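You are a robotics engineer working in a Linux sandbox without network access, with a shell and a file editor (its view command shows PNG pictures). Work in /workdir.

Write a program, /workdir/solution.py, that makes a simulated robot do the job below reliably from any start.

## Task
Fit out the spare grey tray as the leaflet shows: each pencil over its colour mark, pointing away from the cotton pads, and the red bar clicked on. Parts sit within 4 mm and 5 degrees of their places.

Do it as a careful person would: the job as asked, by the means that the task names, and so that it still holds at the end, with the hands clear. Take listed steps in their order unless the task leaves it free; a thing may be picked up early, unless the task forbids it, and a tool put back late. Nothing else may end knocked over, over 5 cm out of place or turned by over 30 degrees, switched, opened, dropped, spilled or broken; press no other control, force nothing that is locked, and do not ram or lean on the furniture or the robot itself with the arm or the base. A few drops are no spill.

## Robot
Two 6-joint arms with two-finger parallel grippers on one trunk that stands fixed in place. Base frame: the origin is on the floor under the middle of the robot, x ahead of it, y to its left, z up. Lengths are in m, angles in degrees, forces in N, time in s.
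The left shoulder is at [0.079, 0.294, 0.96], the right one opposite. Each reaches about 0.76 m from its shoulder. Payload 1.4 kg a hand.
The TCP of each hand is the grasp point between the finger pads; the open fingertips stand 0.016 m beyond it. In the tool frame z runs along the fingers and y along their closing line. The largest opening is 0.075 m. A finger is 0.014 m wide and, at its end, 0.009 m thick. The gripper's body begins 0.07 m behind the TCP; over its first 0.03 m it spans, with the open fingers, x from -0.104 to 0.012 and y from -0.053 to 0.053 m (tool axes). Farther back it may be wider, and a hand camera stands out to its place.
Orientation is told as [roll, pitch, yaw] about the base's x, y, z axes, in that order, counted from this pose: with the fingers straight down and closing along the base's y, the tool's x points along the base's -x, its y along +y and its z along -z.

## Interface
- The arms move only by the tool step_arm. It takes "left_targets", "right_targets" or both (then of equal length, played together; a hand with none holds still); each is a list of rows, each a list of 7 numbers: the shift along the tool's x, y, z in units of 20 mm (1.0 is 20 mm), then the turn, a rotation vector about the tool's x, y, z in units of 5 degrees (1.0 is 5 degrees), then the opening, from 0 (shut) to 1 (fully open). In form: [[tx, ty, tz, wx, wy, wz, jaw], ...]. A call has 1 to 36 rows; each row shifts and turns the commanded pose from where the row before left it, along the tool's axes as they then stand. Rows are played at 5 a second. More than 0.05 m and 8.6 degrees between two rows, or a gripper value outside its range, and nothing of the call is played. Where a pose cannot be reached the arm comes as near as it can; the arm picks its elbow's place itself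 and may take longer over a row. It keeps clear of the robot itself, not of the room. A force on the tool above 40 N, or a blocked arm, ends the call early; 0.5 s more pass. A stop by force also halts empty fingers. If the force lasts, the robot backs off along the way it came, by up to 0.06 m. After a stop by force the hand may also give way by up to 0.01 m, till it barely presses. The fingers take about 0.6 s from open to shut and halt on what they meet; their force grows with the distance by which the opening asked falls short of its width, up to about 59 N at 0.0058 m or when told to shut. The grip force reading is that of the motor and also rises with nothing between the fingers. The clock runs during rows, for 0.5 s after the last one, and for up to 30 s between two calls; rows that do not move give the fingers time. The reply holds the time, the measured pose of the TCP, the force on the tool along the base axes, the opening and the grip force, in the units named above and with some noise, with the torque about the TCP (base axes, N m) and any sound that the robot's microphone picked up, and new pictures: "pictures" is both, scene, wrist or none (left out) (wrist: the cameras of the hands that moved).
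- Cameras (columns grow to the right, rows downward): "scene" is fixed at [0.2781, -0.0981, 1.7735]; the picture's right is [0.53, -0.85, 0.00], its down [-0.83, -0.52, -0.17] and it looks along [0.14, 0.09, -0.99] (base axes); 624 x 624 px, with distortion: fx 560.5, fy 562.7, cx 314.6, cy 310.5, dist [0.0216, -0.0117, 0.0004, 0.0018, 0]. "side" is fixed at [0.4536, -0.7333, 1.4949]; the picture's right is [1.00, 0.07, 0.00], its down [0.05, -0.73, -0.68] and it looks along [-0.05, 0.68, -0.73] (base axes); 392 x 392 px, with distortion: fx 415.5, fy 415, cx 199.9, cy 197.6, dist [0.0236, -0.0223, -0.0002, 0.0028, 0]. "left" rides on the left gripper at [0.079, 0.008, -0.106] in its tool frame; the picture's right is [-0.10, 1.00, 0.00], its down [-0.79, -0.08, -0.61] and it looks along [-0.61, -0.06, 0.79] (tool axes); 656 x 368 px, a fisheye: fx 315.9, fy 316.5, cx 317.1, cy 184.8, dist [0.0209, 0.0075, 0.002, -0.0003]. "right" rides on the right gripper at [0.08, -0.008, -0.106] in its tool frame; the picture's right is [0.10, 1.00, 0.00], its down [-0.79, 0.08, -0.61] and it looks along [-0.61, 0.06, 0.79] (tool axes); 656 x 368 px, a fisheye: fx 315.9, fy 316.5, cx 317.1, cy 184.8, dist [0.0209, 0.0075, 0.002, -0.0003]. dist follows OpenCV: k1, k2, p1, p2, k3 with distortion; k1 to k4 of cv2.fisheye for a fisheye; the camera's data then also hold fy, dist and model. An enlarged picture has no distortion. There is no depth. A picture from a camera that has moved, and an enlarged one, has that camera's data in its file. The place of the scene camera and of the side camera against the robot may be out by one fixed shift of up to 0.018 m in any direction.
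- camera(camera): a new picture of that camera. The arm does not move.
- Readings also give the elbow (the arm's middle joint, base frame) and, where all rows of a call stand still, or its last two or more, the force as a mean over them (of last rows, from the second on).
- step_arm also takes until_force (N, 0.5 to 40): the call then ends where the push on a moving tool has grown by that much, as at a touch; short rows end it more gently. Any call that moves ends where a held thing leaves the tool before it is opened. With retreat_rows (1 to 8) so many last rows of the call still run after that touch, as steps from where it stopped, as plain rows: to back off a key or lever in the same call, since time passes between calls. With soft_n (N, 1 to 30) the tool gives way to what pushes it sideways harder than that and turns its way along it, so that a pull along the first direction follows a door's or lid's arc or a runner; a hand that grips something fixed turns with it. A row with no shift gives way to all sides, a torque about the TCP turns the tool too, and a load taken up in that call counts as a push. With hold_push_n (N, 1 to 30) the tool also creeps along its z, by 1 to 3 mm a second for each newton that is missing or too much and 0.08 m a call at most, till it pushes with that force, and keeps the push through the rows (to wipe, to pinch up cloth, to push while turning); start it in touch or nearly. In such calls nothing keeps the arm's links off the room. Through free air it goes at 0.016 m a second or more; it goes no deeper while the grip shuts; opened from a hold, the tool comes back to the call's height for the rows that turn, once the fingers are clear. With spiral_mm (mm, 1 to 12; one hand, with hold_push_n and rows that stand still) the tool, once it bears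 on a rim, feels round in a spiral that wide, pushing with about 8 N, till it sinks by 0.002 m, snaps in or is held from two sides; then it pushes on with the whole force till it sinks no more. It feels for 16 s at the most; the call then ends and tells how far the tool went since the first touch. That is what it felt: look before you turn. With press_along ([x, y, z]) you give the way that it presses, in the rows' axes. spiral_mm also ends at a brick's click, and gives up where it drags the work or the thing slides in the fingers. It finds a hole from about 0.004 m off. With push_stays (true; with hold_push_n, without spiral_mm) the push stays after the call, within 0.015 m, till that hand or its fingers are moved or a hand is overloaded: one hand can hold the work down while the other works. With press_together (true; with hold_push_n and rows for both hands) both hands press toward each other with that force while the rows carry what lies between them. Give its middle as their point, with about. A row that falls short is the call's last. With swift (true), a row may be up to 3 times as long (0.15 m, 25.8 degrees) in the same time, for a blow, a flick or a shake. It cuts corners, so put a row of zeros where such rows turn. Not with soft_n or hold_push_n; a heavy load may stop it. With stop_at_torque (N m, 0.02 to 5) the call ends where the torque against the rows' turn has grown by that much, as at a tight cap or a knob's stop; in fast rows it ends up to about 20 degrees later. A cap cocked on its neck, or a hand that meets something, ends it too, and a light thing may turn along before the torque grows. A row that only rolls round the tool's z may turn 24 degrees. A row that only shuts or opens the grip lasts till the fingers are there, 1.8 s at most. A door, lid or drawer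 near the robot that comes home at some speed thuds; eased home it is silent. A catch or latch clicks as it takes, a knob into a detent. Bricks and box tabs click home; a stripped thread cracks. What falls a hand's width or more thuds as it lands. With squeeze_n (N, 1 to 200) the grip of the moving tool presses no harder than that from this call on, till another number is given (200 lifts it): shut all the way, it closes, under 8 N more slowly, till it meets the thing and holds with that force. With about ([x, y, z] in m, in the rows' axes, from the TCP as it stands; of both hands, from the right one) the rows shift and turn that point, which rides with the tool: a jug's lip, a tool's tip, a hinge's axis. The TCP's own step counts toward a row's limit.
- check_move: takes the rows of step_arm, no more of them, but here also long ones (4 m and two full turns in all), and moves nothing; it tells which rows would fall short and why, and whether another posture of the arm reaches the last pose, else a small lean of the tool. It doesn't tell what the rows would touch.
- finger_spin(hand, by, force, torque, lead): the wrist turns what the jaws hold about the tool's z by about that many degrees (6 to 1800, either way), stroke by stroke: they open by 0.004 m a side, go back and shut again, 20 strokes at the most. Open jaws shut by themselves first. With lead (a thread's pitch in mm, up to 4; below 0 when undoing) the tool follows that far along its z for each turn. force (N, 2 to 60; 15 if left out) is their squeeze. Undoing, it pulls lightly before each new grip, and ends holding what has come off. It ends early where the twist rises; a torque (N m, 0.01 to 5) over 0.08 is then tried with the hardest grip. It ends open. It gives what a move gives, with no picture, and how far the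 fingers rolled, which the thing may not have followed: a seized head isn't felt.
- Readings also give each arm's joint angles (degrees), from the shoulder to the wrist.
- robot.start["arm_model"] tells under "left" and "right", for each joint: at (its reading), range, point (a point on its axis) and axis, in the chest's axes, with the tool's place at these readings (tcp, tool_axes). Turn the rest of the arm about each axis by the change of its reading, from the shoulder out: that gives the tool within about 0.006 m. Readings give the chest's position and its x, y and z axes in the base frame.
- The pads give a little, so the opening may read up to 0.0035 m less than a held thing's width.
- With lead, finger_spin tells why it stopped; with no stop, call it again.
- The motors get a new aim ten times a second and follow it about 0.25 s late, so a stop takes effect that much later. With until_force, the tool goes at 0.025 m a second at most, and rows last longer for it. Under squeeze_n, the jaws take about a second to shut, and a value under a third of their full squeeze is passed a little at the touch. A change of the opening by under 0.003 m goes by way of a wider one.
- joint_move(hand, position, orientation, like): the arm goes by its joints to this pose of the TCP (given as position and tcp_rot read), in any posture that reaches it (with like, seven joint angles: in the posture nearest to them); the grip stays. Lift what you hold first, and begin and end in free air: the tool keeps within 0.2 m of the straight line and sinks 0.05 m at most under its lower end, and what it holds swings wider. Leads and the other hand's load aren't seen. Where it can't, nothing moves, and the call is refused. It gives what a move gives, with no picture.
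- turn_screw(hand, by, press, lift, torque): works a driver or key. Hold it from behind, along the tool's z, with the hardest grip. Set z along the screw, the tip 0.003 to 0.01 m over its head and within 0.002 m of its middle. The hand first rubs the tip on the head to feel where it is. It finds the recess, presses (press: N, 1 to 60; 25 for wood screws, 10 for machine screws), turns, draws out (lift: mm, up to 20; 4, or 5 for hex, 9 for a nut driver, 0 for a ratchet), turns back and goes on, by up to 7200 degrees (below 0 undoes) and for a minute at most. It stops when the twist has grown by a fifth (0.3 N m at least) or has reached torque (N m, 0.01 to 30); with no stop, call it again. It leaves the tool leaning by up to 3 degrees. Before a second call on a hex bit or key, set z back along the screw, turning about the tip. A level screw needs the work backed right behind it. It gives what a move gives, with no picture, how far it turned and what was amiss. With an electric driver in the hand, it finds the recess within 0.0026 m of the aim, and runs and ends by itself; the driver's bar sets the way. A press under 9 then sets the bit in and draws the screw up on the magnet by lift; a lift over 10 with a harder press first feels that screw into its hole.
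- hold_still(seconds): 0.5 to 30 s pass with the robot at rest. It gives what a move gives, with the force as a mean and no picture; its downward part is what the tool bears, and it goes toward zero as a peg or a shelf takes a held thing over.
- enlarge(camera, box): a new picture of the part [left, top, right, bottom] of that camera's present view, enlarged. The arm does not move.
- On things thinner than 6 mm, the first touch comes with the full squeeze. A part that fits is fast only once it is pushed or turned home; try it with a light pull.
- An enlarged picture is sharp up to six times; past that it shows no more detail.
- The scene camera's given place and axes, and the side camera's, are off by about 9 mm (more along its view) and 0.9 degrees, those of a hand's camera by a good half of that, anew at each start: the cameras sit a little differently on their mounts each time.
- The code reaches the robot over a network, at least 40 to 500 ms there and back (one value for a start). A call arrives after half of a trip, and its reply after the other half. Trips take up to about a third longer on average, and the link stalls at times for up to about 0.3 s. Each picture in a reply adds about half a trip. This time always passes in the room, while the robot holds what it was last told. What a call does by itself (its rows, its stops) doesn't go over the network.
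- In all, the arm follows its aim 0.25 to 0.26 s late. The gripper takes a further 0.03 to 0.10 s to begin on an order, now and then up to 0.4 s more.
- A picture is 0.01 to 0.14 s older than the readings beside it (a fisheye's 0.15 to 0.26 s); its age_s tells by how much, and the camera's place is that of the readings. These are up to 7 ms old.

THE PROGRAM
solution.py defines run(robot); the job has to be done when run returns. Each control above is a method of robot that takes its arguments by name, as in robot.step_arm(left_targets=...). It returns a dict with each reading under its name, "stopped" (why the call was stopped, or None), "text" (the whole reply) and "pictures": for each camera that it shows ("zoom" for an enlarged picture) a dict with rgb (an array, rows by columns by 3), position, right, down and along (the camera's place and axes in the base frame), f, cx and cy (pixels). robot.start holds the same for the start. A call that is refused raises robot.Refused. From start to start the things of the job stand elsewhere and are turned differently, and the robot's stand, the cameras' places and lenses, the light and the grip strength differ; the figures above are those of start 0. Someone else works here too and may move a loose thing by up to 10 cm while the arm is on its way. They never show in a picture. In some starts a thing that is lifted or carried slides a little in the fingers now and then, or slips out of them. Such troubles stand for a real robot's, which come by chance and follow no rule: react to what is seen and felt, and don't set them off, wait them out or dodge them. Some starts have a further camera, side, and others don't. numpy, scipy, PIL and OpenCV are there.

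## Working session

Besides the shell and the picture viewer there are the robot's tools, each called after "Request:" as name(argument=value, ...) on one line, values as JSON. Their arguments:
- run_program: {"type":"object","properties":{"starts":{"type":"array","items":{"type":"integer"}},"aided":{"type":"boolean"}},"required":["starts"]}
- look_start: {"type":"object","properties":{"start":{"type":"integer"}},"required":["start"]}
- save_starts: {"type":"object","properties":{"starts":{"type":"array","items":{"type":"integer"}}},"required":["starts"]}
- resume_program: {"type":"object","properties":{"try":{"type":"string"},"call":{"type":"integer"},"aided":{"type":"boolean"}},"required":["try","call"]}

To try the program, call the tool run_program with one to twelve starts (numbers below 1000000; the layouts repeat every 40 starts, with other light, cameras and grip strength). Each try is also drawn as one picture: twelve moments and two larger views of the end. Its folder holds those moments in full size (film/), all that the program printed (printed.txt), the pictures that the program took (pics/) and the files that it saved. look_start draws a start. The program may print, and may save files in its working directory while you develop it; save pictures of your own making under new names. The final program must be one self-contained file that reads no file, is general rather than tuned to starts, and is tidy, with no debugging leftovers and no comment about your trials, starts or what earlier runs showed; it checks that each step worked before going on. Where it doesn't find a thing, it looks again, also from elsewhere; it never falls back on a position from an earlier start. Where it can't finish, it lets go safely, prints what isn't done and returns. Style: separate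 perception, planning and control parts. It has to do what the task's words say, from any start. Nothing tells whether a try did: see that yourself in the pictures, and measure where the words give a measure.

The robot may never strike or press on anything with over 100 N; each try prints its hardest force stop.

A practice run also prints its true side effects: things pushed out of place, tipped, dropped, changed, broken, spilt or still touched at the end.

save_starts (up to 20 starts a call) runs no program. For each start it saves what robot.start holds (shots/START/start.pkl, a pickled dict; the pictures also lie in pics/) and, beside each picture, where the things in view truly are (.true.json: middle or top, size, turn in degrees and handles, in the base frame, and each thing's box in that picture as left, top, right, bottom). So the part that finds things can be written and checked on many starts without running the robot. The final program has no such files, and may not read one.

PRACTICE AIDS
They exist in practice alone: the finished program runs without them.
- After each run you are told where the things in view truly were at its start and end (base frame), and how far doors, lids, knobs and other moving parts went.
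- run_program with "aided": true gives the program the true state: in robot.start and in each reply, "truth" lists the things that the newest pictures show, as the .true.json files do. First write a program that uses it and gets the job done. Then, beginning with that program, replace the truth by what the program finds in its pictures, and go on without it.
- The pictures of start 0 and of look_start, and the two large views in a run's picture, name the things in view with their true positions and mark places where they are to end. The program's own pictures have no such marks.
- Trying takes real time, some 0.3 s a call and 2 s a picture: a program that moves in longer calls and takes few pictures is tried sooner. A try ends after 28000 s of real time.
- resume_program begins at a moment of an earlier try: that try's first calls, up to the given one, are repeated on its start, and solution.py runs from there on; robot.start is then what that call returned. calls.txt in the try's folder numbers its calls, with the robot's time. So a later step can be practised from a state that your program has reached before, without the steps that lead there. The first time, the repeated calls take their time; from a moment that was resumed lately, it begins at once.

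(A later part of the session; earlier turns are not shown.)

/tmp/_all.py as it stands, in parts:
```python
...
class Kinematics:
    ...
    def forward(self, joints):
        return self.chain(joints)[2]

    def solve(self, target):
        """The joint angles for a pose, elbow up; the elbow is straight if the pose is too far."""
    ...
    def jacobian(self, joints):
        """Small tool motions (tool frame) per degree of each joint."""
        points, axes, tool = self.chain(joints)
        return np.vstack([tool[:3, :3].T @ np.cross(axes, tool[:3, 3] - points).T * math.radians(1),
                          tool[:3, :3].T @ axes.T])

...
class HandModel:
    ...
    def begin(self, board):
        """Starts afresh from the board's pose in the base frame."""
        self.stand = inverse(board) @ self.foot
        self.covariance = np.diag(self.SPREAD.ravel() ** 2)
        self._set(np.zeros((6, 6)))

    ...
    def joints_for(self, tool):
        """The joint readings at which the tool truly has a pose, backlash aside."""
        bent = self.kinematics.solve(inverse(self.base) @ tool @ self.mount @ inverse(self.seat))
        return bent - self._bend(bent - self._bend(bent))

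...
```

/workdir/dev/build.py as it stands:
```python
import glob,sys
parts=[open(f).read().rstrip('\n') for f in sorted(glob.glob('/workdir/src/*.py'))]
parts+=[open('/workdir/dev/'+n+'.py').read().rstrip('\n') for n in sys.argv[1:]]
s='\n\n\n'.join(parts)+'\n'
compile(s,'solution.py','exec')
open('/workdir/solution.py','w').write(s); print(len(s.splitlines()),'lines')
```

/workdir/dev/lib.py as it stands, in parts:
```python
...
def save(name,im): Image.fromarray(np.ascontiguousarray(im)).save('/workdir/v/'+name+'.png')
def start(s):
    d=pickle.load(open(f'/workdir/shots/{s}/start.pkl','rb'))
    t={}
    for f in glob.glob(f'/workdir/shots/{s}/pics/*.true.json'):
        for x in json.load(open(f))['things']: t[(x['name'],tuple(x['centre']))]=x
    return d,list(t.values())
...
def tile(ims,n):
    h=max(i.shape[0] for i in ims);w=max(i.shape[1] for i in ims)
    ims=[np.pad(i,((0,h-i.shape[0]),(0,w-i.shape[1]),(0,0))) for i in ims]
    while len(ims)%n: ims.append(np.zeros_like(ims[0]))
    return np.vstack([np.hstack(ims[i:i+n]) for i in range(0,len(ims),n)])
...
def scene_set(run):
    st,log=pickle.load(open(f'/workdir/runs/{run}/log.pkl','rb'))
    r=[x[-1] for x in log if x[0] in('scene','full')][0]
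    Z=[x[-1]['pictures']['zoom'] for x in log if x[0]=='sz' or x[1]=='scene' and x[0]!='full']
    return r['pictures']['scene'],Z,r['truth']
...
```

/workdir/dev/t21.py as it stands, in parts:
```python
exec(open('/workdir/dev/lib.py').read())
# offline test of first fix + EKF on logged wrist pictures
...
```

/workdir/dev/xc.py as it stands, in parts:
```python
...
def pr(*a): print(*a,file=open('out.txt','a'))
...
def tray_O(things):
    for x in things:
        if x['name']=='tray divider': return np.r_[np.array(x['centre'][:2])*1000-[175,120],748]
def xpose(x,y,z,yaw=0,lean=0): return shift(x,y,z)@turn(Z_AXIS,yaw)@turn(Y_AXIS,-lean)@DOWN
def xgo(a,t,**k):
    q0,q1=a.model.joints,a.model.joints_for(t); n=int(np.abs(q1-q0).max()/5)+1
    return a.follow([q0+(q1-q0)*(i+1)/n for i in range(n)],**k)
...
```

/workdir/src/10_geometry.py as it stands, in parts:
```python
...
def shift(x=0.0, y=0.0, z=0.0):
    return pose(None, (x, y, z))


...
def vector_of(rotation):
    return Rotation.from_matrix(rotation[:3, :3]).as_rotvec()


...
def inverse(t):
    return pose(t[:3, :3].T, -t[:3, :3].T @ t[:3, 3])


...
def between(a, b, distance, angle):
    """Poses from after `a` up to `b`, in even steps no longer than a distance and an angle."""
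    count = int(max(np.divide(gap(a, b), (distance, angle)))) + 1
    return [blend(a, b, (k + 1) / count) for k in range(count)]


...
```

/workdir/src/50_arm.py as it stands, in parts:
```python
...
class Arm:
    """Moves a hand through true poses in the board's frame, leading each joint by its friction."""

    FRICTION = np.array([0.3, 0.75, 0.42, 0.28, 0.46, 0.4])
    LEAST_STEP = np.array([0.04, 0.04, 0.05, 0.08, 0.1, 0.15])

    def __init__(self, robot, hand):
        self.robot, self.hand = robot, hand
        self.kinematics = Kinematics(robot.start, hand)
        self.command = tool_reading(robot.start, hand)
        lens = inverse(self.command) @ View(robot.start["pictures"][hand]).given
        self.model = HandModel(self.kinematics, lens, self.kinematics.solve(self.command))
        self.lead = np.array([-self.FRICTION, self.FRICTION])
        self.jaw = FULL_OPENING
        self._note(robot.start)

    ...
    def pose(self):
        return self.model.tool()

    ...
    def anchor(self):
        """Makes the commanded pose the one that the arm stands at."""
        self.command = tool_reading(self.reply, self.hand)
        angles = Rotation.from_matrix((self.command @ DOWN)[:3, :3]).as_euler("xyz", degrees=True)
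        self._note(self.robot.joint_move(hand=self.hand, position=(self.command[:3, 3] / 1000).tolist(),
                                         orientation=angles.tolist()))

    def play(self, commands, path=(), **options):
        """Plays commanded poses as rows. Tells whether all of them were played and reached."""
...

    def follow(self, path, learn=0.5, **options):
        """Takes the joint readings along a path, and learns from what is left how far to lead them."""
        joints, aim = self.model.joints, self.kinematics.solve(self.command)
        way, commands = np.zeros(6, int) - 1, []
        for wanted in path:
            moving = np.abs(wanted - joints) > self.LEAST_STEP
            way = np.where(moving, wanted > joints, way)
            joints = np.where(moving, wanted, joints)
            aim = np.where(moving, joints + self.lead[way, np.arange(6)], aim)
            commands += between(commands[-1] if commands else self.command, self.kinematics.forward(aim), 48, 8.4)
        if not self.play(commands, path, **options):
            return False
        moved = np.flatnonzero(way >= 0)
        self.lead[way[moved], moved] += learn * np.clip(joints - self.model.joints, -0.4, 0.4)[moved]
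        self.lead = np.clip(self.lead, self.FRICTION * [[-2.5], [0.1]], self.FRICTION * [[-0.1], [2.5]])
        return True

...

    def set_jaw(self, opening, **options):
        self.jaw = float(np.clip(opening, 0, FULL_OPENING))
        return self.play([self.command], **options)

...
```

View /workdir/runs/010_start0/film.png

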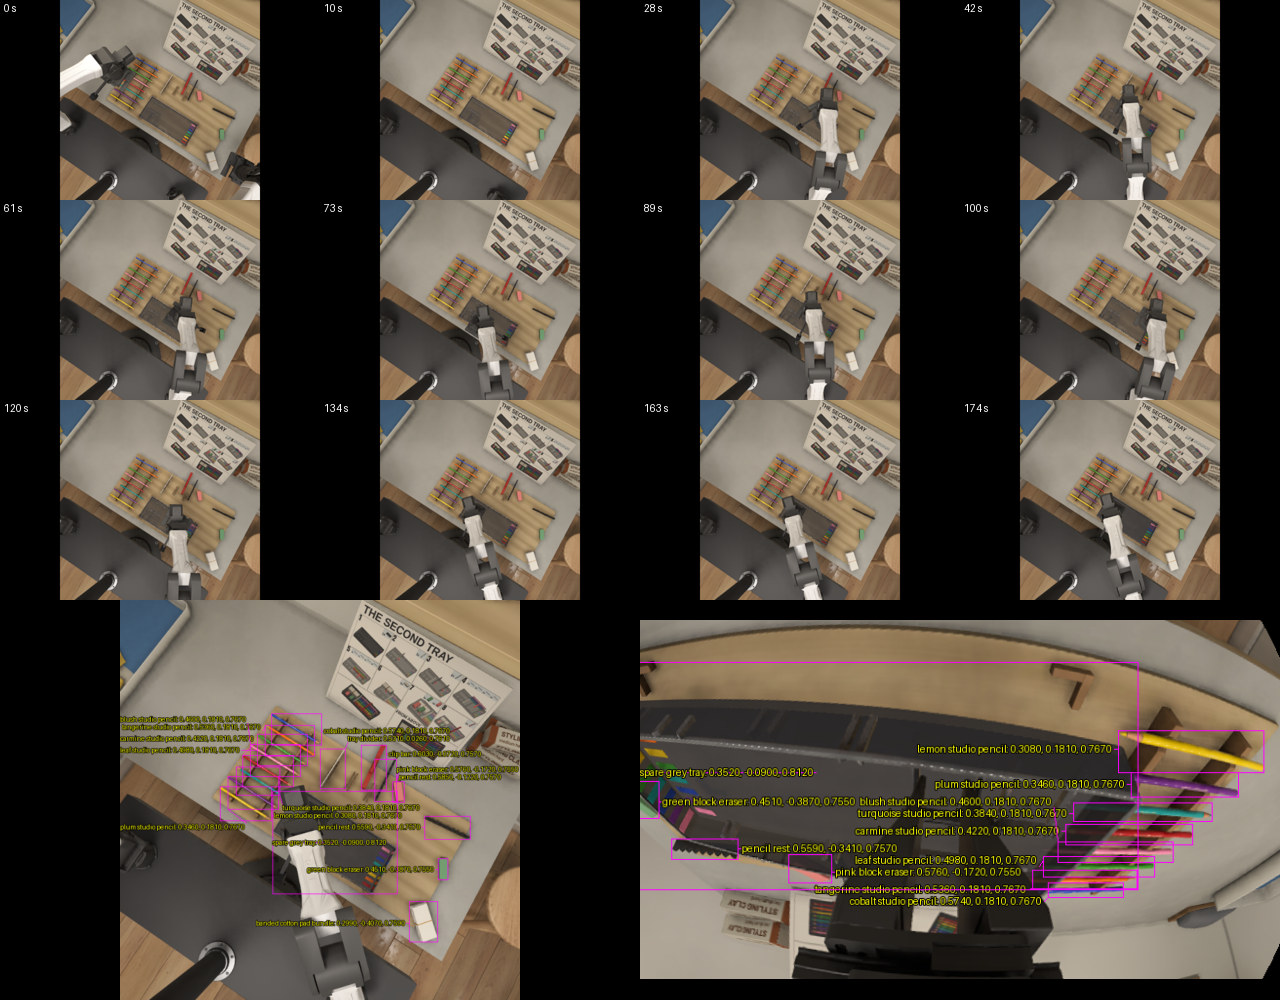

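```bash
cd /workdir && cat dev/x1.py; head -90 runs/007_start0/out.txt | cut -c1-200
```

```text
def run(robot):
    a=XA(robot,'right'); L={}
    P=pose(rpy(0,0,0),(356,-120,860))
    t=time.time(); r=a.jm(P); pr('jm',r['text'],time.time()-t,a.err())
    t=time.time(); r=a.jm(P); pr('jm',r['time_s'],time.time()-t,a.err())
    P=pose(rpy(0,0,0),(356,-120,850))
    t=time.time(); r=a.jm(P); pr('jm',r['time_s'],time.time()-t,a.err())
    q0=a.k.solve(P); sg=np.array([1,1,1,-1,1,1.])
    a.jplay([q0-2*sg]*2); 
    for d in list(np.arange(-2,1.51,.15))+list(np.arange(1.35,-2,-.15)):
        a.jplay([q0+d*sg]); pr('st %.2f'%d,(a.q-q0)*sg,a.last['right_wrist_force'])
    x=-2
    for n in (1,1,2,2,4,4,8,8,16,16):
        a.jplay([q0+sg*(x-2*x*(i+1)/n) for i in range(n)]); x=-x; e=a.err()*sg
        a.jplay([q0+sg*x]*3); pr('ramp',n,x,e,a.err()*sg)
    d0=np.array([.35,.75,.7,.6,.7,.8])
    for name,amps,per in [('a',np.linspace(2.5,.5,9),1),('b',np.linspace(2,1,6),1),('c',np.linspace(2,.5,6),2),('d',np.linspace(3,1,6),1),('e',np.ones(8)*1.5,1),('f',np.ones(8),1)]:
        for x in (2,-2):
            a.jplay([q0+sg*x]*2+[q0]+[q0+sg*d0*m*(-1)**i for i,m in enumerate(amps) for _ in range(per)]+[q0]); pr('dith',name,x,a.err()*sg,(a.T-P)[:3,3])
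jm time_s: 1.5
left_position: [0.3421, 0.2003, 0.9656]
left_tcp_rot: [0.6, -0.3, -0.1]
left_wrist_force: [0.4, 0.8, 1.1]
left_wrist_torque: [0.02, -0.02, 0.03]
left_opening: 0.0749
left_grip_force: 0.1
left_joint angles: [17.4, 15.0, 0.0, 90.8, 74.1, 90.6, 17.2]
left_elbow: [0.1444, 0.2739, 1.2111]
right_position: [0.3536, -0.1212, 0.8624]
right_tcp_rot: [0.0, -0.1, 0.3]
right_wrist_force: [-2.8, -1.6, -0.1]
right_wrist_torque: [-0.01, 0.0, 0.07]
right_opening: 0.0753
right_grip_force: 0.0
right_joint angles: [27.9, 28.6, 0.0, 95.9, 55.4, 90.0, 27.6]
right_elbow: [0.1899, -0.2304, 1.1921]
chest position: [0.0, 0.0, 0.9598]
chest axes: [[1.0, 0.0001, 0.0], [-0.0001, 1.0, 0.0], [0.0, 0.0, 1.0]] 0.6983771324157715 [ 0.06 -0.8   0.63  0.08  0.05 -0.24]
jm 2.3 0.4111776351928711 [ 0.13 -0.7   0.5   0.16 -0.09 -0.17]
jm 3.1 0.40872669219970703 [ 0.09 -0.72 -0.55  0.46 -0.03 -0.21]
st -2.00 [-1.69 -1.   -1.1  -1.44 -1.57 -1.77] [0.2, 0.4, -0.7]
st -1.85 [-1.61 -1.33 -1.34 -1.6  -1.48 -1.7 ] [-2.1, -0.5, -0.3]
st -1.70 [-1.61 -1.32 -1.38 -1.64 -1.48 -1.7 ] [0.8, 0.0, -0.7]
st -1.55 [-1.58 -1.31 -1.37 -1.61 -1.48 -1.67] [-0.4, 0.0, 0.0]
st -1.40 [-1.47 -1.35 -1.31 -1.59 -1.48 -1.66] [0.1, 0.5, -1.2]
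st -1.25 [-1.38 -1.33 -1.33 -1.49 -1.21 -1.27] [-1.3, -0.1, 0.2]
st -1.10 [-1.35 -1.38 -1.3  -1.38 -1.25 -1.34] [-0.4, 0.2, 0.0]
st -0.95 [-1.1  -1.31 -1.34 -1.4  -0.93 -1.1 ] [-0.8, -0.9, 1.0]
st -0.80 [-0.98 -1.36 -1.25 -1.35 -0.93 -0.98] [-0.2, 0.0, 0.4]
st -0.65 [-0.89 -1.31 -1.26 -1.09 -0.93 -0.89] [-0.1, -0.5, 0.9]
st -0.50 [-0.6  -0.97 -1.14 -0.99 -0.66 -0.7 ] [-0.3, 0.0, 0.9]
st -0.35 [-0.51 -1.01 -0.88 -0.63 -0.7  -0.61] [1.5, 1.3, 0.3]
st -0.20 [-0.41 -0.69 -0.74 -0.53 -0.44 -0.61] [0.2, -0.5, 1.5]
st -0.05 [-0.22 -0.69 -0.59 -0.38 -0.43 -0.42] [0.3, 0.2, 0.7]
st 0.10 [-0.15 -0.43 -0.39 -0.32 -0.31 -0.45] [-0.5, -0.6, 0.1]
st 0.25 [ 0.05 -0.43 -0.35 -0.2  -0.26 -0.25] [0.9, -1.1, 0.8]
st 0.40 [ 0.04 -0.14 -0.14 -0.01 -0.08  0.14] [0.2, -0.6, 0.3]
st 0.55 [0.27 0.04 0.09 0.22 0.05 0.37] [-1.0, -0.4, 0.2]
st 0.70 [0.27 0.16 0.05 0.21 0.   0.37] [-0.3, 0.1, 0.3]
st 0.85 [0.54 0.37 0.28 0.37 0.3  0.64] [0.4, 0.6, 0.3]
st 1.00 [0.76 0.4  0.65 0.63 0.57 0.66] [0.0, -1.9, 1.2]
st 1.15 [0.7  0.34 0.92 0.89 0.48 0.6 ] [2.1, -0.1, 1.5]
st 1.30 [0.85 0.74 0.92 0.93 0.73 0.65] [0.5, 0.2, 0.4]
st 1.45 [0.81 0.83 0.89 1.02 0.65 0.61] [-0.2, -0.6, 1.7]
st 1.35 [0.88 0.75 1.04 1.05 0.73 0.69] [0.1, -0.6, 0.3]
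st 1.20 [0.88 0.74 1.03 1.03 0.73 0.69] [-0.9, -1.2, 0.6]
st 1.05 [0.86 0.74 1.03 0.94 0.69 0.66] [-1.1, -0.3, 0.0]
st 0.90 [0.75 0.76 1.02 0.95 0.69 0.65] [-0.5, -0.5, -0.5]
st 0.75 [0.72 0.77 0.97 0.83 0.64 0.62] [-0.8, -0.4, 0.1]
st 0.60 [0.69 0.76 0.97 0.81 0.64 0.59] [-0.1, -0.3, -0.2]
st 0.45 [0.62 0.74 0.94 0.77 0.64 0.62] [0.2, 0.4, -0.4]
st 0.30 [0.6  0.81 0.61 0.27 0.63 0.6 ] [-0.2, -1.0, -0.7]
st 0.15 [0.36 0.79 0.6  0.31 0.33 0.36] [0.8, 0.6, -1.2]
st 0.00 [0.33 0.83 0.29 0.03 0.33 0.33] [-0.5, -0.7, -0.8]
st -0.15 [ 0.16  0.68  0.06 -0.16  0.2   0.26] [0.4, 1.6, 0.2]
st -0.30 [-0.02  0.77 -0.03 -0.33  0.11  0.08] [-0.4, 0.6, -0.8]
st -0.45 [-0.08  0.54 -0.11 -0.34 -0.06  0.12] [-0.3, 0.3, -2.0]
st -0.60 [-0.23  0.49 -0.26 -0.53 -0.06 -0.03] [-1.0, -0.4, -0.6]
st -0.75 [-0.52  0.18 -0.34 -0.65 -0.36 -0.72] [-1.0, 0.4, -1.1]
st -0.90 [-0.56 -0.23 -0.29 -0.56 -0.58 -0.66] [0.7, 0.3, -0.1]
st -1.05 [-0.69 -0.25 -0.51 -0.89 -0.63 -0.79] [-1.2, -0.9, -0.7]
st -1.20 [-0.93 -0.65 -0.54 -0.87 -0.85 -1.03] [1.6, -0.5, -0.6]
st -1.35 [-0.98 -0.66 -0.66 -1.01 -0.85 -1.07] [-0.9, 0.5, -0.9]
st -1.50 [-1.05 -0.61 -0.92 -1.21 -0.85 -1.15] [0.0, 0.6, -0.1]
st -1.65 [-1.26 -0.9  -1.03 -1.3  -1.25 -1.25] [-1.3, -0.7, -0.4]
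st -1.80 [-1.42 -1.05 -1.25 -1.54 -1.3  -1.31] [-0.7, -0.2, -1.2]
st -1.95 [-1.75 -1.36 -1.39 -1.63 -1.57 -1.54] [0.8, -0.2, -0.4]
ramp 1 2 [-0.32 -0.72 -0.04  0.03 -0.27 -0.31] [-0.29 -0.64 -0.05  0.01 -0.32 -0.28]
ramp 1 -2 [0.48 0.7  0.93 0.39 0.48 0.49] [0.47 0.69 0.95 0.49 0.52 0.58]
ramp 2 2 [-0.41 -0.62 -0.27 -0.36 -0.42 -0.3 ] [-0.28 -0.71 -0.15 -0.33 -0.42 -0.27]
ramp 2 -2 [0.12 0.77 0.44 0.4  0.24 0.13] [0.15 0.79 0.42 0.45 0.38 0.16]
ramp 4 2 [-0.49 -0.79 -0.49 -0.6  -0.68 -0.48] [-0.42 -0.87 -0.34 -0.41 -0.49 -0.51]
ramp 4 -2 [0.33 0.83 0.45 0.38 0.43 0.34] [0.3  0.79 0.36 0.35 0.47 0.31]
ramp 8 2 [-0.45 -0.93 -0.11 -0.17 -0.57 -0.74] [-0.43 -0.93 -0.09 -0.17 -0.57 -0.72]
ramp 8 -2 [0.16 1.05 0.34 0.09 0.34 0.17] [0.15 1.07 0.31 0.08 0.34 0.17]
ramp 16 2 [-0.48 -1.03 -0.04 -0.21 -0.58 -0.57] [-0.5  -0.97 -0.12 -0.32 -0.63 -0.59]
ramp 16 -2 [0.35 0.87 0.4  0.2  0.57 0.46] [0.32 0.85 0.43 0.21 0.57 0.53]
dith a 2 [-0.12  0.11  0.21  0.05 -0.14 -0.22] [-0.9 -1.  -1.3]
dith a -2 [-0.15 -0.11  0.43  0.05  0.08 -0.15] [-1.3 -2.1 -0.9]
dith b 2 [-0.09 -0.03  0.25 -0.14 -0.19 -0.09] [-1.7 -1.  -0.5]
dith b -2 [-0.16 -0.02  0.02 -0.04 -0.13 -0.26] [ 0.1 -0.8  0.1]
dith c 2 [-0.24  0.32  0.13  0.09  0.04 -0.14] [-0.1 -1.9 -2.3]
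dith c -2 [-0.06  0.25 -0.23 -0.3   0.17  0.04] [ 0.1 -0.9 -0.5]
dith d 2 [ 0.06  0.04  0.29  0.06 -0.14 -0.05] [-1.7 -0.1 -1.2]
dith d -2 [-0.02 -0.06  0.51  0.31  0.04 -0.22] [-1.3 -1.1 -1.6]
dith e 2 [-0.06  0.07 -0.44 -0.36  0.   -0.26] [ 1.  -0.1  1.3]
dith e -2 [ 0.09  0.24 -0.59 -0.26 -0.18 -0.01] [1.2 1.8 0.9]
dith f 2 [-0.12  0.59 -0.27 -0.3  -0.1  -0.22] [-0.5 -0.9 -2.2]
dith f -2 [-0.27  0.29 -0.35 -0.33 -0.14 -0.17] [ 0.8 -1.1 -0.2]
```

```bash
cd /workdir && cat > dev/x5.py <<'EOF'
def run(robot):
    O=tray_O(robot.start['truth'])
    A={h:Arm(robot,h) for h in('left','right')}
    for h,s in(('left',1),('right',-1)):
        a=A[h]; a.model.begin(shift(*O)); a.anchor()
        xgo(a,shift(*-O)@xpose(60,s*560,1010,s*90))
    rng=np.random.default_rng(1); L=[]
    for h,t in(('right',xpose(0,-50,110,0)),('left',xpose(0,50,110,-90,15))):
        a=A[h]; K=a.kinematics
        xgo(a,shift(0,0,140)@t); xgo(a,t); q0=a.model.joints
        for i in range(110):
            q=a.model.joints; n=1+i%2
            sg=np.where(rng.random(6)<.5-np.clip((q-q0)*.3,-.4,.4),1,-1)
            amp=sg*(Arm.FRICTION*.5+rng.uniform(0,1,6)*(Arm.FRICTION*.6+.35))*(rng.random(6)<.7)
            c0=K.solve(a.command)
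            a.play([K.forward(q+amp)]*n+[K.forward(q)])
            L.append((h,n,q,c0,amp,a.model.joints-q))
        xgo(a,shift(0,0,140)@t); xgo(a,shift(*-O)@xpose(60,-560,1010,-90)) if h=='right' else 0
    pickle.dump(L,open('log.pkl','wb'))
EOF
python dev/build.py xc x5
```

```text
1266 lines
```

Request:
run_program(starts=[0,3], aided=true)

```text
start 0: the program ran to its end; ended at 279 s after 231 calls; force stops 0; side effects: none; picture: runs/011_start0/film.png
truly, at the start (base frame, m): tray divider middle [0.531, 0.025, 0.761], turned -90.0 degrees; pencil rest middle [0.559, -0.342, 0.757], turned -174.0 degrees; pencil rest middle [0.585, -0.123, 0.757], turned -85.0 degrees; carmine studio pencil middle [0.422, 0.18, 0.767], turned -90.0 degrees; tangerine studio pencil middle [0.536, 0.18, 0.767], turned 90.0 degrees; lemon studio pencil middle [0.308, 0.18, 0.767], turned -90.0 degrees; leaf studio pencil middle [0.498, 0.18, 0.767], turned -90.0 degrees; turquoise studio pencil middle [0.384, 0.18, 0.767], turned 90.0 degrees; cobalt studio pencil middle [0.574, 0.18, 0.767], turned -90.0 degrees; plum studio pencil middle [0.346, 0.18, 0.767], turned -90.0 degrees; blush studio pencil middle [0.46, 0.18, 0.767], turned -90.0 degrees; banded cotton pad bundle middle [0.299, -0.408, 0.76], turned 48.0 degrees; pink block eraser middle [0.576, -0.173, 0.755], turned -52.0 degrees; green block eraser middle [0.452, -0.388, 0.755], turned -61.0 degrees; clip bar middle [0.603, -0.073, 0.757], turned 96.0 degrees; pencil project board middle [0.441, -0.06, 0.754], turned -90.0 degrees
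truly, at the end (base frame, m): tray divider middle [0.531, 0.025, 0.761], turned -90.0 degrees; pencil rest middle [0.559, -0.342, 0.757], turned -174.0 degrees; pencil rest middle [0.585, -0.123, 0.757], turned -85.0 degrees; carmine studio pencil middle [0.422, 0.18, 0.767], turned -90.0 degrees; tangerine studio pencil middle [0.536, 0.18, 0.767], turned 90.0 degrees; lemon studio pencil middle [0.308, 0.18, 0.767], turned -90.0 degrees; leaf studio pencil middle [0.498, 0.18, 0.767], turned -90.0 degrees; turquoise studio pencil middle [0.384, 0.18, 0.767], turned 90.0 degrees; cobalt studio pencil middle [0.574, 0.18, 0.767], turned -90.0 degrees; plum studio pencil middle [0.346, 0.18, 0.767], turned -90.0 degrees; blush studio pencil middle [0.46, 0.18, 0.767], turned -90.0 degrees; banded cotton pad bundle middle [0.299, -0.408, 0.76], turned 48.0 degrees; pink block eraser middle [0.576, -0.173, 0.755], turned -52.0 degrees; green block eraser middle [0.452, -0.388, 0.755], turned -61.0 degrees; clip bar middle [0.603, -0.073, 0.757], turned 96.0 degrees; spare grey tray middle [0.356, -0.095, 0.763], turned -90.0 degrees

start 3: the program ran to its end; ended at 298 s after 233 calls; force stops 0; side effects: none; picture: runs/011_start3/film.png
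truly, at the start (base frame, m): tray divider middle [0.481, 0.175, 0.761], turned -90.0 degrees; pencil rest middle [0.582, 0.109, 0.755], turned -117.0 degrees; pencil rest middle [0.481, 0.045, 0.757], turned -90.0 degrees; carmine studio pencil middle [0.372, 0.33, 0.767], turned -90.0 degrees; tangerine studio pencil middle [0.486, 0.33, 0.767], turned 90.0 degrees; lemon studio pencil middle [0.258, 0.33, 0.767], turned -90.0 degrees; leaf studio pencil middle [0.448, 0.33, 0.767], turned -90.0 degrees; turquoise studio pencil middle [0.334, 0.33, 0.767], turned 90.0 degrees; cobalt studio pencil middle [0.524, 0.33, 0.767], turned -90.0 degrees; plum studio pencil middle [0.296, 0.33, 0.767], turned -90.0 degrees; blush studio pencil middle [0.41, 0.33, 0.767], turned -90.0 degrees; banded cotton pad bundle middle [0.476, -0.129, 0.76], turned -127.0 degrees; pink block eraser middle [0.317, -0.268, 0.752], turned 50.0 degrees; green block eraser middle [0.44, -0.304, 0.747], turned 20.0 degrees; clip bar middle [0.557, -0.02, 0.757], turned -99.0 degrees; spare grey tray middle [0.306, 0.055, 0.763], turned -90.0 degrees
truly, at the end (base frame, m): tray divider middle [0.481, 0.175, 0.761], turned -90.0 degrees; pencil rest middle [0.582, 0.109, 0.755], turned -117.0 degrees; pencil rest middle [0.481, 0.045, 0.757], turned -90.0 degrees; carmine studio pencil middle [0.372, 0.33, 0.767], turned -90.0 degrees; tangerine studio pencil middle [0.486, 0.33, 0.767], turned 90.0 degrees; lemon studio pencil middle [0.258, 0.33, 0.767], turned -90.0 degrees; leaf studio pencil middle [0.448, 0.33, 0.767], turned -90.0 degrees; turquoise studio pencil middle [0.334, 0.33, 0.767], turned 90.0 degrees; cobalt studio pencil middle [0.524, 0.33, 0.767], turned -90.0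 degrees; plum studio pencil middle [0.296, 0.33, 0.767], turned -90.0 degrees; blush studio pencil middle [0.41, 0.33, 0.767], turned -90.0 degrees; banded cotton pad bundle middle [0.476, -0.129, 0.76], turned -127.0 degrees; pink block eraser middle [0.317, -0.268, 0.752], turned 50.0 degrees; green block eraser middle [0.44, -0.304, 0.747], turned 20.0 degrees; clip bar middle [0.557, -0.02, 0.757], turned -99.0 degrees; spare grey tray middle [0.306, 0.055, 0.763], turned -90.0 degrees
```

```bash
cd /workdir && cat > dev/t22.py <<'EOF'
exec(open('/workdir/dev/lib.py').read())
ims=[]
for s in (0,3):
  L=pickle.load(open(f'runs/011_start{s}/log.pkl','rb'))
  for h in('right','left'):
    D=[l for l in L if l[0]==h]
    for j in range(6):
        im=np.full((240,260,3),255,np.uint8)
        P=lambda x,y:(int(130+x*100),int(120-y*140))
        for g in np.arange(-1,1.1,.5): cv2.line(im,P(g,-1),P(g,1),(220,220,220)); 
        for g in np.arange(-.8,.9,.2): cv2.line(im,P(-2,g),P(2,g),(220,220,220))
        for _,n,q,c0,amp,d in D: cv2.circle(im,P(amp[j],d[j]),2,(255,0,0) if n==1 else (0,0,255),-1)
        cv2.putText(im,f'{s} {h} j{j}',(2,12),0,.4,(0,0,0)); im[:,-1]=0; im[-1]=0
        ims.append(im)
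    print(s,h,'still',[round(float(np.std([l[5][j] for l in D if l[4][j]==0])),3) for j in range(6)],[round(float(np.mean([l[5][j] for l in D if l[4][j]==0])),3) for j in range(6)])
save('a',tile(ims,6))
EOF
python dev/t22.py
```

```text
0 right still [0.063, 0.056, 0.048, 0.082, 0.052, 0.066] [0.023, -0.0, -0.005, 0.012, -0.013, 0.013]
0 left still [0.078, 0.052, 0.112, 0.169, 0.055, 0.057] [0.013, -0.008, 0.075, -0.057, 0.006, 0.016]
3 right still [0.069, 0.057, 0.224, 0.133, 0.051, 0.065] [-0.022, 0.008, -0.12, 0.014, -0.005, -0.014]
3 left still [0.06, 0.046, 0.052, 0.105, 0.057, 0.061] [-0.007, 0.001, -0.001, 0.02, 0.002, 0.001]
```

View /workdir/v/a.png

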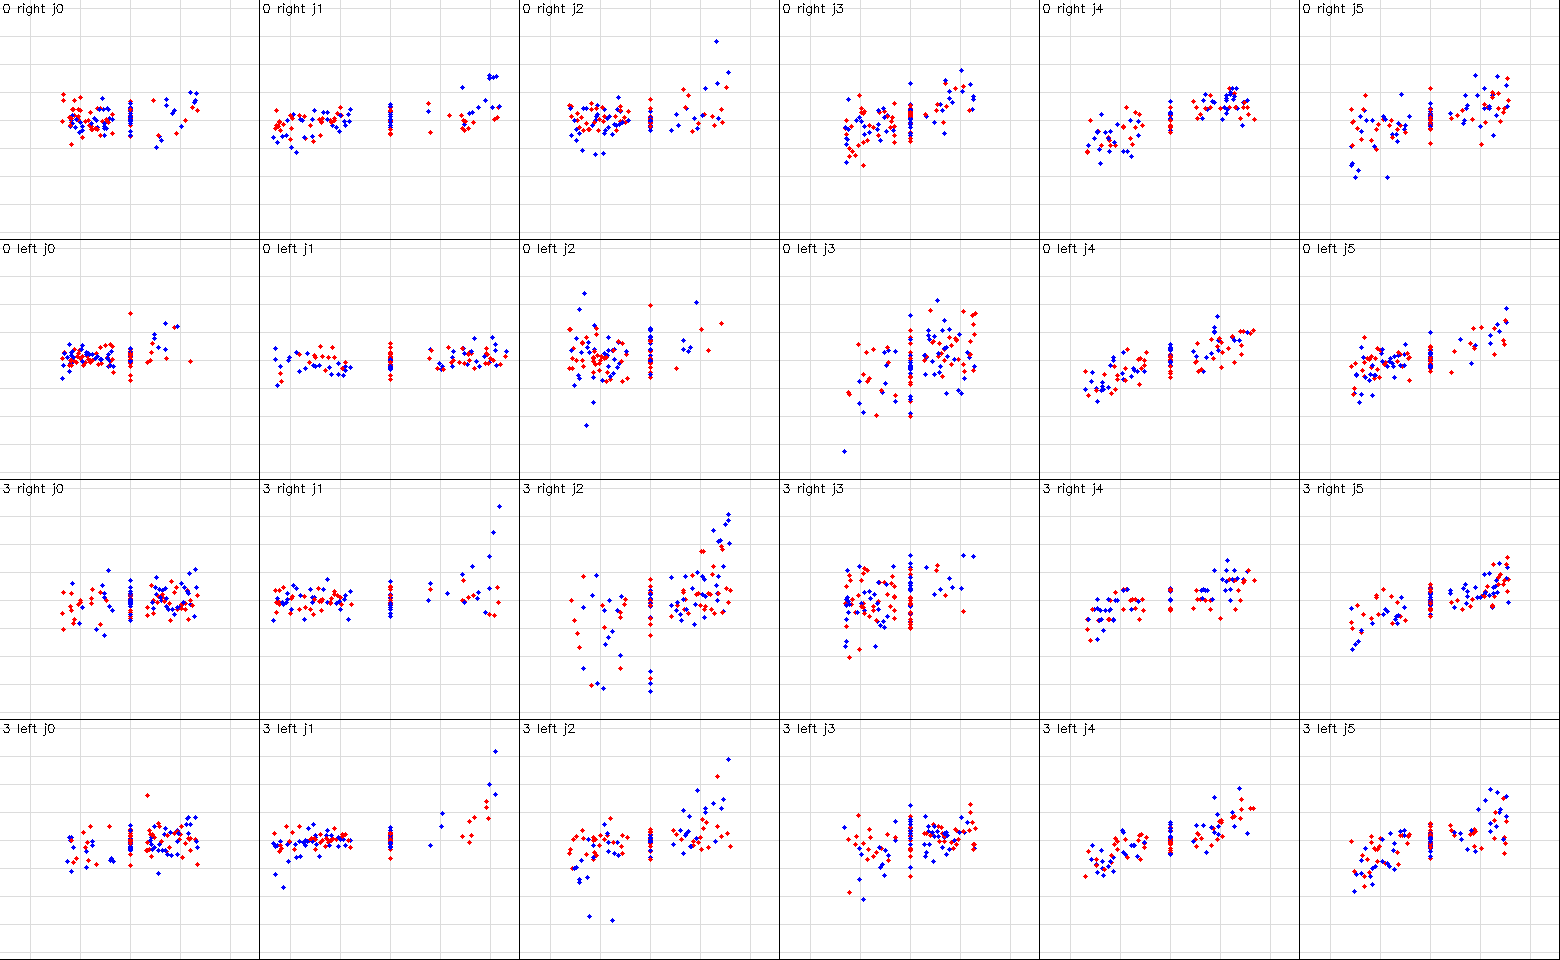

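```bash
cd /workdir && python - <<'EOF'
p='src/50_arm.py'; s=open(p).read()
a=s.index('    def follow('); b=s.index('    def set_jaw')
s=s[:a]+'''    def follow(self, path, learn=True, **options):
        """Takes the joint readings along a path, and learns from what is left how far to lead them."""
        joints, way, run, commands = self.model.joints, np.zeros(6), np.zeros(6), [self.command]
        for wanted in path:
            moving = np.abs(wanted - joints) > self.LEAST_STEP
            step = np.where(moving, wanted - joints, 0)
            run = np.where(step * way < 0, 0, run) + np.abs(step)
            joints, way = joints + step, np.where(moving, np.sign(step), way)
            aim = joints + self.bias + way * self.friction
            commands += between(commands[-1], self.kinematics.forward(aim), 48, 8.4)
        if not self.play(commands[1:], path, **options):
            return False
        LOG.append((self.hand, joints, way, run, aim - self.model.joints, self.bias.copy(), self.friction.copy(), len(path)))
        if learn:
            short = np.clip(joints - self.model.joints, -0.4, 0.4) * (run > 0.5)
            self.bias += 0.3 * short
            self.friction = np.clip(self.friction + 0.1 * way * short, 0.5 * self.FRICTION, 1.5 * self.FRICTION)
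        return True

    def move(self, targets, pace=20.0, **options):
        """Goes in straight lines through true poses, `pace` mm a row."""
        poses = [self.pose]
        for target in targets:
            poses += between(poses[-1], target, pace, min(7.0, pace / 3))
        joints, play, path = self.model.joints, self.model.play, []
        for t in poses[1:]:
            link = self.model.joints_for(t)
            play = np.clip(play - (link - joints - play), -self.model.BACKLASH, self.model.BACKLASH)
            joints = link - play
            path.append(joints)
        return self.follow(path, **options)

    def settle(self, target, tolerance=0.6):
        """Takes out the tool's level offset and yaw from a pose with the wrist alone.

        The joints slip in jerks, so a short step is made from a little way back.
        """
        for _ in range(6):
            now = self.pose
            error = np.r_[(target - now)[:2, 3], math.degrees(vector_of(target @ inverse(now))[2])]
            pr('   s',error)
            if np.linalg.norm(error) < tolerance:
                return True
            slopes = np.kron(np.eye(2), now[:3, :3]) @ self.kinematics.jacobian(self.model.joints)
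            slopes = slopes[[0, 1, 5], 3:]
            step = np.linalg.solve(slopes.T @ slopes + 0.03 * np.eye(3), slopes.T @ error)
            step[np.abs(step) * np.linalg.norm(slopes, axis=0) < 0.5 * tolerance] = 0
            step = np.r_[0, 0, 0, step]
            way = np.sign(step)
            end = self.model.joints + step + way * self.model.BACKLASH + (way != 0) * self.model.play
            if not self.follow([end - way * np.maximum(np.abs(step), 0.8) * share for share in (1, 1, 0.5, 0)]):
                break
        return False

'''+s[b:]
s=s.replace("        self.lead = np.array([-self.FRICTION, self.FRICTION])\n","        self.bias, self.friction = np.zeros(6), self.FRICTION.copy()\n")
s=s.replace("LEAST_STEP = np.array([0.04, 0.04, 0.05, 0.08, 0.1, 0.15])","LEAST_STEP = 0.12")
s=s.replace("FRICTION = np.array([0.3, 0.75, 0.42, 0.28, 0.46, 0.4])","FRICTION = np.array([0.3, 0.8, 0.42, 0.3, 0.4, 0.38])")
open(p,'w').write(s)
EOF
cat > dev/x6.py <<'EOF'
LOG=[]
def run(robot):
    O=tray_O(robot.start['truth'])
    A={h:Arm(robot,h) for h in('left','right')}
    for h,s in(('left',1),('right',-1)):
        a=A[h]; a.model.begin(shift(*O)); a.anchor()
        xgo(a,shift(*-O)@xpose(60,s*560,1010,s*90))
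    rng=np.random.default_rng(1); R=[]
    for h,s in(('right',-1),('left',1)):
        a=A[h]; xgo(a,xpose(0,0,250))
        for i in range(14):
            t=xpose(rng.uniform(0,50),s*rng.uniform(0,120),110,rng.choice([0,-s*80]),rng.choice([0,15]))
            E=lambda t:np.r_[(a.pose-t)[:3,3],np.degrees(vector_of(a.pose@inverse(t)))]
            xgo(a,shift(0,0,30)@t); a.move([t],10); pr('arrive',E(t)); R.append(('arrive',E(t)))
            for pace in ((3,10) if i%2 else (10,3)):
                a.settle(t); R.append(('settle',E(t)))
                t=shift(0,0,-9.9)@t; a.move([t],pace); pr('down',pace,E(t)); R.append(('down%d'%pace,E(t)))
        pr(a.bias,a.friction)
        xgo(a,xpose(0,0,250)); xgo(a,shift(*-O)@xpose(60,s*560,1010,s*90))
    pickle.dump((LOG,R),open('log.pkl','wb'))
EOF
python dev/build.py xc x6
```

```text
1284 lines
```

Request:
run_program(starts=[0,3], aided=true)

```text
start 0: the program ran to its end; ended at 334 s after 213 calls; force stops 0; side effects: none; picture: runs/012_start0/film.png
truly, at the start (base frame, m): tray divider middle [0.531, 0.025, 0.761], turned -90.0 degrees; pencil rest middle [0.559, -0.342, 0.757], turned -174.0 degrees; pencil rest middle [0.585, -0.123, 0.757], turned -85.0 degrees; carmine studio pencil middle [0.422, 0.18, 0.767], turned -90.0 degrees; tangerine studio pencil middle [0.536, 0.18, 0.767], turned 90.0 degrees; lemon studio pencil middle [0.308, 0.18, 0.767], turned -90.0 degrees; leaf studio pencil middle [0.498, 0.18, 0.767], turned -90.0 degrees; turquoise studio pencil middle [0.384, 0.18, 0.767], turned 90.0 degrees; cobalt studio pencil middle [0.574, 0.18, 0.767], turned -90.0 degrees; plum studio pencil middle [0.346, 0.18, 0.767], turned -90.0 degrees; blush studio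 pencil middle [0.46, 0.18, 0.767], turned -90.0 degrees; banded cotton pad bundle middle [0.299, -0.408, 0.76], turned 48.0 degrees; pink block eraser middle [0.576, -0.173, 0.755], turned -52.0 degrees; green block eraser middle [0.452, -0.388, 0.755], turned -61.0 degrees; clip bar middle [0.603, -0.073, 0.757], turned 96.0 degrees; pencil project board middle [0.441, -0.06, 0.754], turned -90.0 degrees
truly, at the end (base frame, m): tray divider middle [0.531, 0.025, 0.761], turned -90.0 degrees; pencil rest middle [0.559, -0.342, 0.757], turned -174.0 degrees; pencil rest middle [0.585, -0.123, 0.757], turned -85.0 degrees; carmine studio pencil middle [0.422, 0.18, 0.767], turned -90.0 degrees; tangerine studio pencil middle [0.536, 0.18, 0.767], turned 90.0 degrees; lemon studio pencil middle [0.308, 0.18, 0.767], turned -90.0 degrees; leaf studio pencil middle [0.498, 0.18, 0.767], turned -90.0 degrees; turquoise studio pencil middle [0.384, 0.18, 0.767], turned 90.0 degrees; cobalt studio pencil middle [0.574, 0.18, 0.767], turned -90.0 degrees; plum studio pencil middle [0.346, 0.18, 0.767], turned -90.0 degrees; blush studio pencil middle [0.46, 0.18, 0.767], turned -90.0 degrees; banded cotton pad bundle middle [0.299, -0.408, 0.76], turned 48.0 degrees; pink block eraser middle [0.576, -0.173, 0.755], turned -52.0 degrees; green block eraser middle [0.452, -0.388, 0.755], turned -61.0 degrees; clip bar middle [0.603, -0.073, 0.757], turned 96.0 degrees

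start 3: the program ran to its end; ended at 370 s after 224 calls; force stops 0; side effects: none; picture: runs/012_start3/film.png
truly, at the start (base frame, m): tray divider middle [0.481, 0.175, 0.761], turned -90.0 degrees; pencil rest middle [0.582, 0.109, 0.755], turned -117.0 degrees; pencil rest middle [0.481, 0.045, 0.757], turned -90.0 degrees; carmine studio pencil middle [0.372, 0.33, 0.767], turned -90.0 degrees; tangerine studio pencil middle [0.486, 0.33, 0.767], turned 90.0 degrees; lemon studio pencil middle [0.258, 0.33, 0.767], turned -90.0 degrees; leaf studio pencil middle [0.448, 0.33, 0.767], turned -90.0 degrees; turquoise studio pencil middle [0.334, 0.33, 0.767], turned 90.0 degrees; cobalt studio pencil middle [0.524, 0.33, 0.767], turned -90.0 degrees; plum studio pencil middle [0.296, 0.33, 0.767], turned -90.0 degrees; blush studio pencil middle [0.41, 0.33, 0.767], turned -90.0 degrees; banded cotton pad bundle middle [0.476, -0.129, 0.76], turned -127.0 degrees; pink block eraser middle [0.317, -0.268, 0.752], turned 50.0 degrees; green block eraser middle [0.44, -0.304, 0.747], turned 20.0 degrees; clip bar middle [0.557, -0.02, 0.757], turned -99.0 degrees; spare grey tray middle [0.306, 0.055, 0.763], turned -90.0 degrees
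truly, at the end (base frame, m): tray divider middle [0.481, 0.175, 0.761], turned -90.0 degrees; pencil rest middle [0.582, 0.109, 0.755], turned -117.0 degrees; pencil rest middle [0.481, 0.045, 0.757], turned -90.0 degrees; carmine studio pencil middle [0.372, 0.33, 0.767], turned -90.0 degrees; tangerine studio pencil middle [0.486, 0.33, 0.767], turned 90.0 degrees; lemon studio pencil middle [0.258, 0.33, 0.767], turned -90.0 degrees; leaf studio pencil middle [0.448, 0.33, 0.767], turned -90.0 degrees; turquoise studio pencil middle [0.334, 0.33, 0.767], turned 90.0 degrees; cobalt studio pencil middle [0.524, 0.33, 0.767], turned -90.0 degrees; plum studio pencil middle [0.296, 0.33, 0.767], turned -90.0 degrees; blush studio pencil middle [0.41, 0.33, 0.767], turned -90.0 degrees; banded cotton pad bundle middle [0.476, -0.129, 0.76], turned -127.0 degrees; pink block eraser middle [0.317, -0.268, 0.752], turned 50.0 degrees; green block eraser middle [0.44, -0.304, 0.747], turned 20.0 degrees; clip bar middle [0.557, -0.02, 0.757], turned -99.0 degrees
```

```bash
cd /workdir && head -70 runs/012_start0/out.txt; cat > dev/t23.py <<'EOF'
exec(open('/workdir/dev/lib.py').read())
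ims=[]
for run in sys.argv[1:]:
  L,R=pickle.load(open(f'runs/{run}/log.pkl','rb'))
  for k in sorted(set(r[0] for r in R)):
    E=np.array([r[1] for r in R if r[0]==k]); print(run,k,len(E),E.mean(0),np.sqrt((E**2).mean(0)))
  for h in('right','left'):
    D=[l for l in L if l[0]==h]
    for j in range(6):
        im=np.full((300,260,3),255,np.uint8)
        P=lambda x,y:(int(5+x*250/len(D)),int(150-y*110))
        for g in np.arange(-1.2,1.3,.2): cv2.line(im,P(0,g),P(len(D),g),(220,220,220) if abs(g)>.01 else (0,0,0))
        for i,(_,q,way,rn,lag,b,f,n) in enumerate(D): cv2.circle(im,P(i,lag[j]),2 if rn[j]>.5 else 1,(255,0,0) if way[j]>0 else (0,0,255) if way[j]<0 else (0,160,0),-1)
        cv2.putText(im,f'{run[4:]} {h} j{j}',(2,12),0,.4,(0,0,0)); im[:,-1]=0; im[-1]=0
        ims.append(im)
save('a',tile(ims,6))
EOF
python dev/t23.py 012_start0 012_start3
```

```text
arrive [-0.85 -0.47  0.74 -0.12  0.12  0.01]
   s [ 0.85  0.47 -0.01]
   s [-0.16  0.37 -0.01]
down 10 [-0.14 -0.44  0.43 -0.09 -0.2   0.01]
   s [ 0.14  0.44 -0.01]
down 3 [-0.65 -0.18  0.33 -0.02 -0.08 -0.09]
arrive [-1.02 -0.12  0.73 -0.05  0.02 -0.01]
   s [1.02 0.12 0.01]
   s [ 0.4  -0.39  0.11]
down 3 [-0.32  1.02 -1.24  0.1  -0.05  0.  ]
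   s [ 0.32 -1.02 -0.  ]
   s [-0.55 -0.02  0.12]
down 10 [0.02 1.52 0.66 0.21 0.04 0.31]
arrive [-0.87 -0.27 -0.9  -0.08  0.06 -0.01]
   s [0.87 0.27 0.01]
   s [1.04 0.28 0.14]
   s [ 0.57 -0.35  0.13]
   s [-0.07 -0.12  0.17]
down 10 [ 0.86  0.93  0.39  0.05 -0.22 -0.03]
   s [-0.86 -0.93  0.03]
   s [0.52 0.49 0.07]
   s [-0.34 -0.16  0.08]
down 3 [-0.37  0.68 -1.18 -0.24  0.31  0.11]
arrive [-0.86 -0.7  -1.61 -0.13  0.49 -0.12]
   s [0.86 0.7  0.12]
   s [1.91 0.97 0.12]
   s [-0.11  0.03  0.12]
down 3 [-0.72 -0.43  0.59 -0.01  0.37 -0.15]
   s [0.72 0.43 0.15]
   s [-1.02 -0.39  0.2 ]
   s [-0.28 -0.11  0.2 ]
down 10 [-2.62 -0.49 -1.42 -0.05  0.18  0.03]
arrive [-1.35 -0.22  0.04 -0.19  0.13  0.04]
   s [ 1.35  0.22 -0.04]
   s [ 0.08 -0.31 -0.01]
down 10 [-0.04  0.32  1.32 -0.08 -0.1   0.01]
   s [ 0.04 -0.32 -0.01]
down 3 [-1.48  0.48 -0.7   0.15  0.38  0.09]
arrive [ 1.25  0.37 -0.27 -0.08  0.15 -0.04]
   s [-1.25 -0.37  0.04]
   s [-1.29 -0.39  0.04]
   s [1.1  0.84 0.06]
   s [-0.45  0.03  0.06]
down 3 [-0.53 -0.55  1.38 -0.05  0.09 -0.05]
   s [0.53 0.55 0.05]
   s [0.55 0.51 0.05]
   s [-1.24 -0.68  0.05]
   s [1.32 0.65 0.05]
   s [ 0.01 -0.04  0.05]
down 10 [ 0.4  -0.39  2.62  0.12 -0.45 -0.05]
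arrive [-0.9  -1.02 -0.95 -0.16  0.05 -0.09]
   s [0.9  1.02 0.09]
   s [-1.2  -0.69  0.03]
   s [-0.61 -0.33  0.03]
   s [0.79 0.47 0.03]
   s [0.2  0.13 0.03]
down 10 [-0.83 -0.49  0.75  0.01  0.05 -0.03]
   s [0.83 0.49 0.03]
   s [0.33 0.21 0.03]
down 3 [-1.86 -1.24 -0.56 -0.16  0.25 -0.04]
arrive [-1.6  -0.38 -0.26 -0.12  0.18  0.  ]
   s [ 1.6   0.38 -0.  ]
   s [-0.51  0.02  0.05]
down 3 [-0.25  0.32 -0.57  0.08  0.08  0.02]
   s [ 0.25 -0.32 -0.02]
down 10 [-0.39 -0.54 -0.77 -0.36  0.44 -0.03]
arrive [ 0.11  0.4  -0.12 -0.01  0.13 -0.34]
   s [-0.11 -0.4   0.34]
down 10 [ 0.21 -0.02  0.48 -0.11 -0.02  0.24]
   s [-0.21  0.02 -0.24]
012_start0 arrive 28 [-0.61  0.48 -0.53 -0.04  0.02 -0.04] [2.91 2.63 1.98 0.19 0.21 0.12]
012_start0 down10 28 [-0.49  0.48 -0.55  0.03  0.    0.03] [2.93 2.65 2.46 0.21 0.24 0.14]
012_start0 down3 28 [-0.62  0.63 -0.96  0.03  0.08 -0.  ] [3.08 2.89 2.92 0.15 0.2  0.09]
012_start0 settle 56 [ 0.06  0.05 -0.7  -0.13 -0.13 -0.02] [0.33 0.31 2.45 0.69 0.75 0.11]
012_start3 arrive 28 [-0.3  -0.01 -0.06 -0.02  0.08 -0.  ] [0.9  0.8  0.91 0.14 0.16 0.12]
012_start3 down10 28 [ 0.02 -0.    0.43  0.01 -0.09  0.02] [0.96 0.83 1.22 0.2  0.21 0.11]
012_start3 down3 28 [-0.4  -0.11 -0.55 -0.02  0.08 -0.04] [0.66 0.74 0.93 0.16 0.16 0.13]
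012_start3 settle 56 [-0.07  0.01 -0.43 -0.02 -0.02 -0.03] [0.28 0.29 1.18 0.2  0.2  0.13]
```

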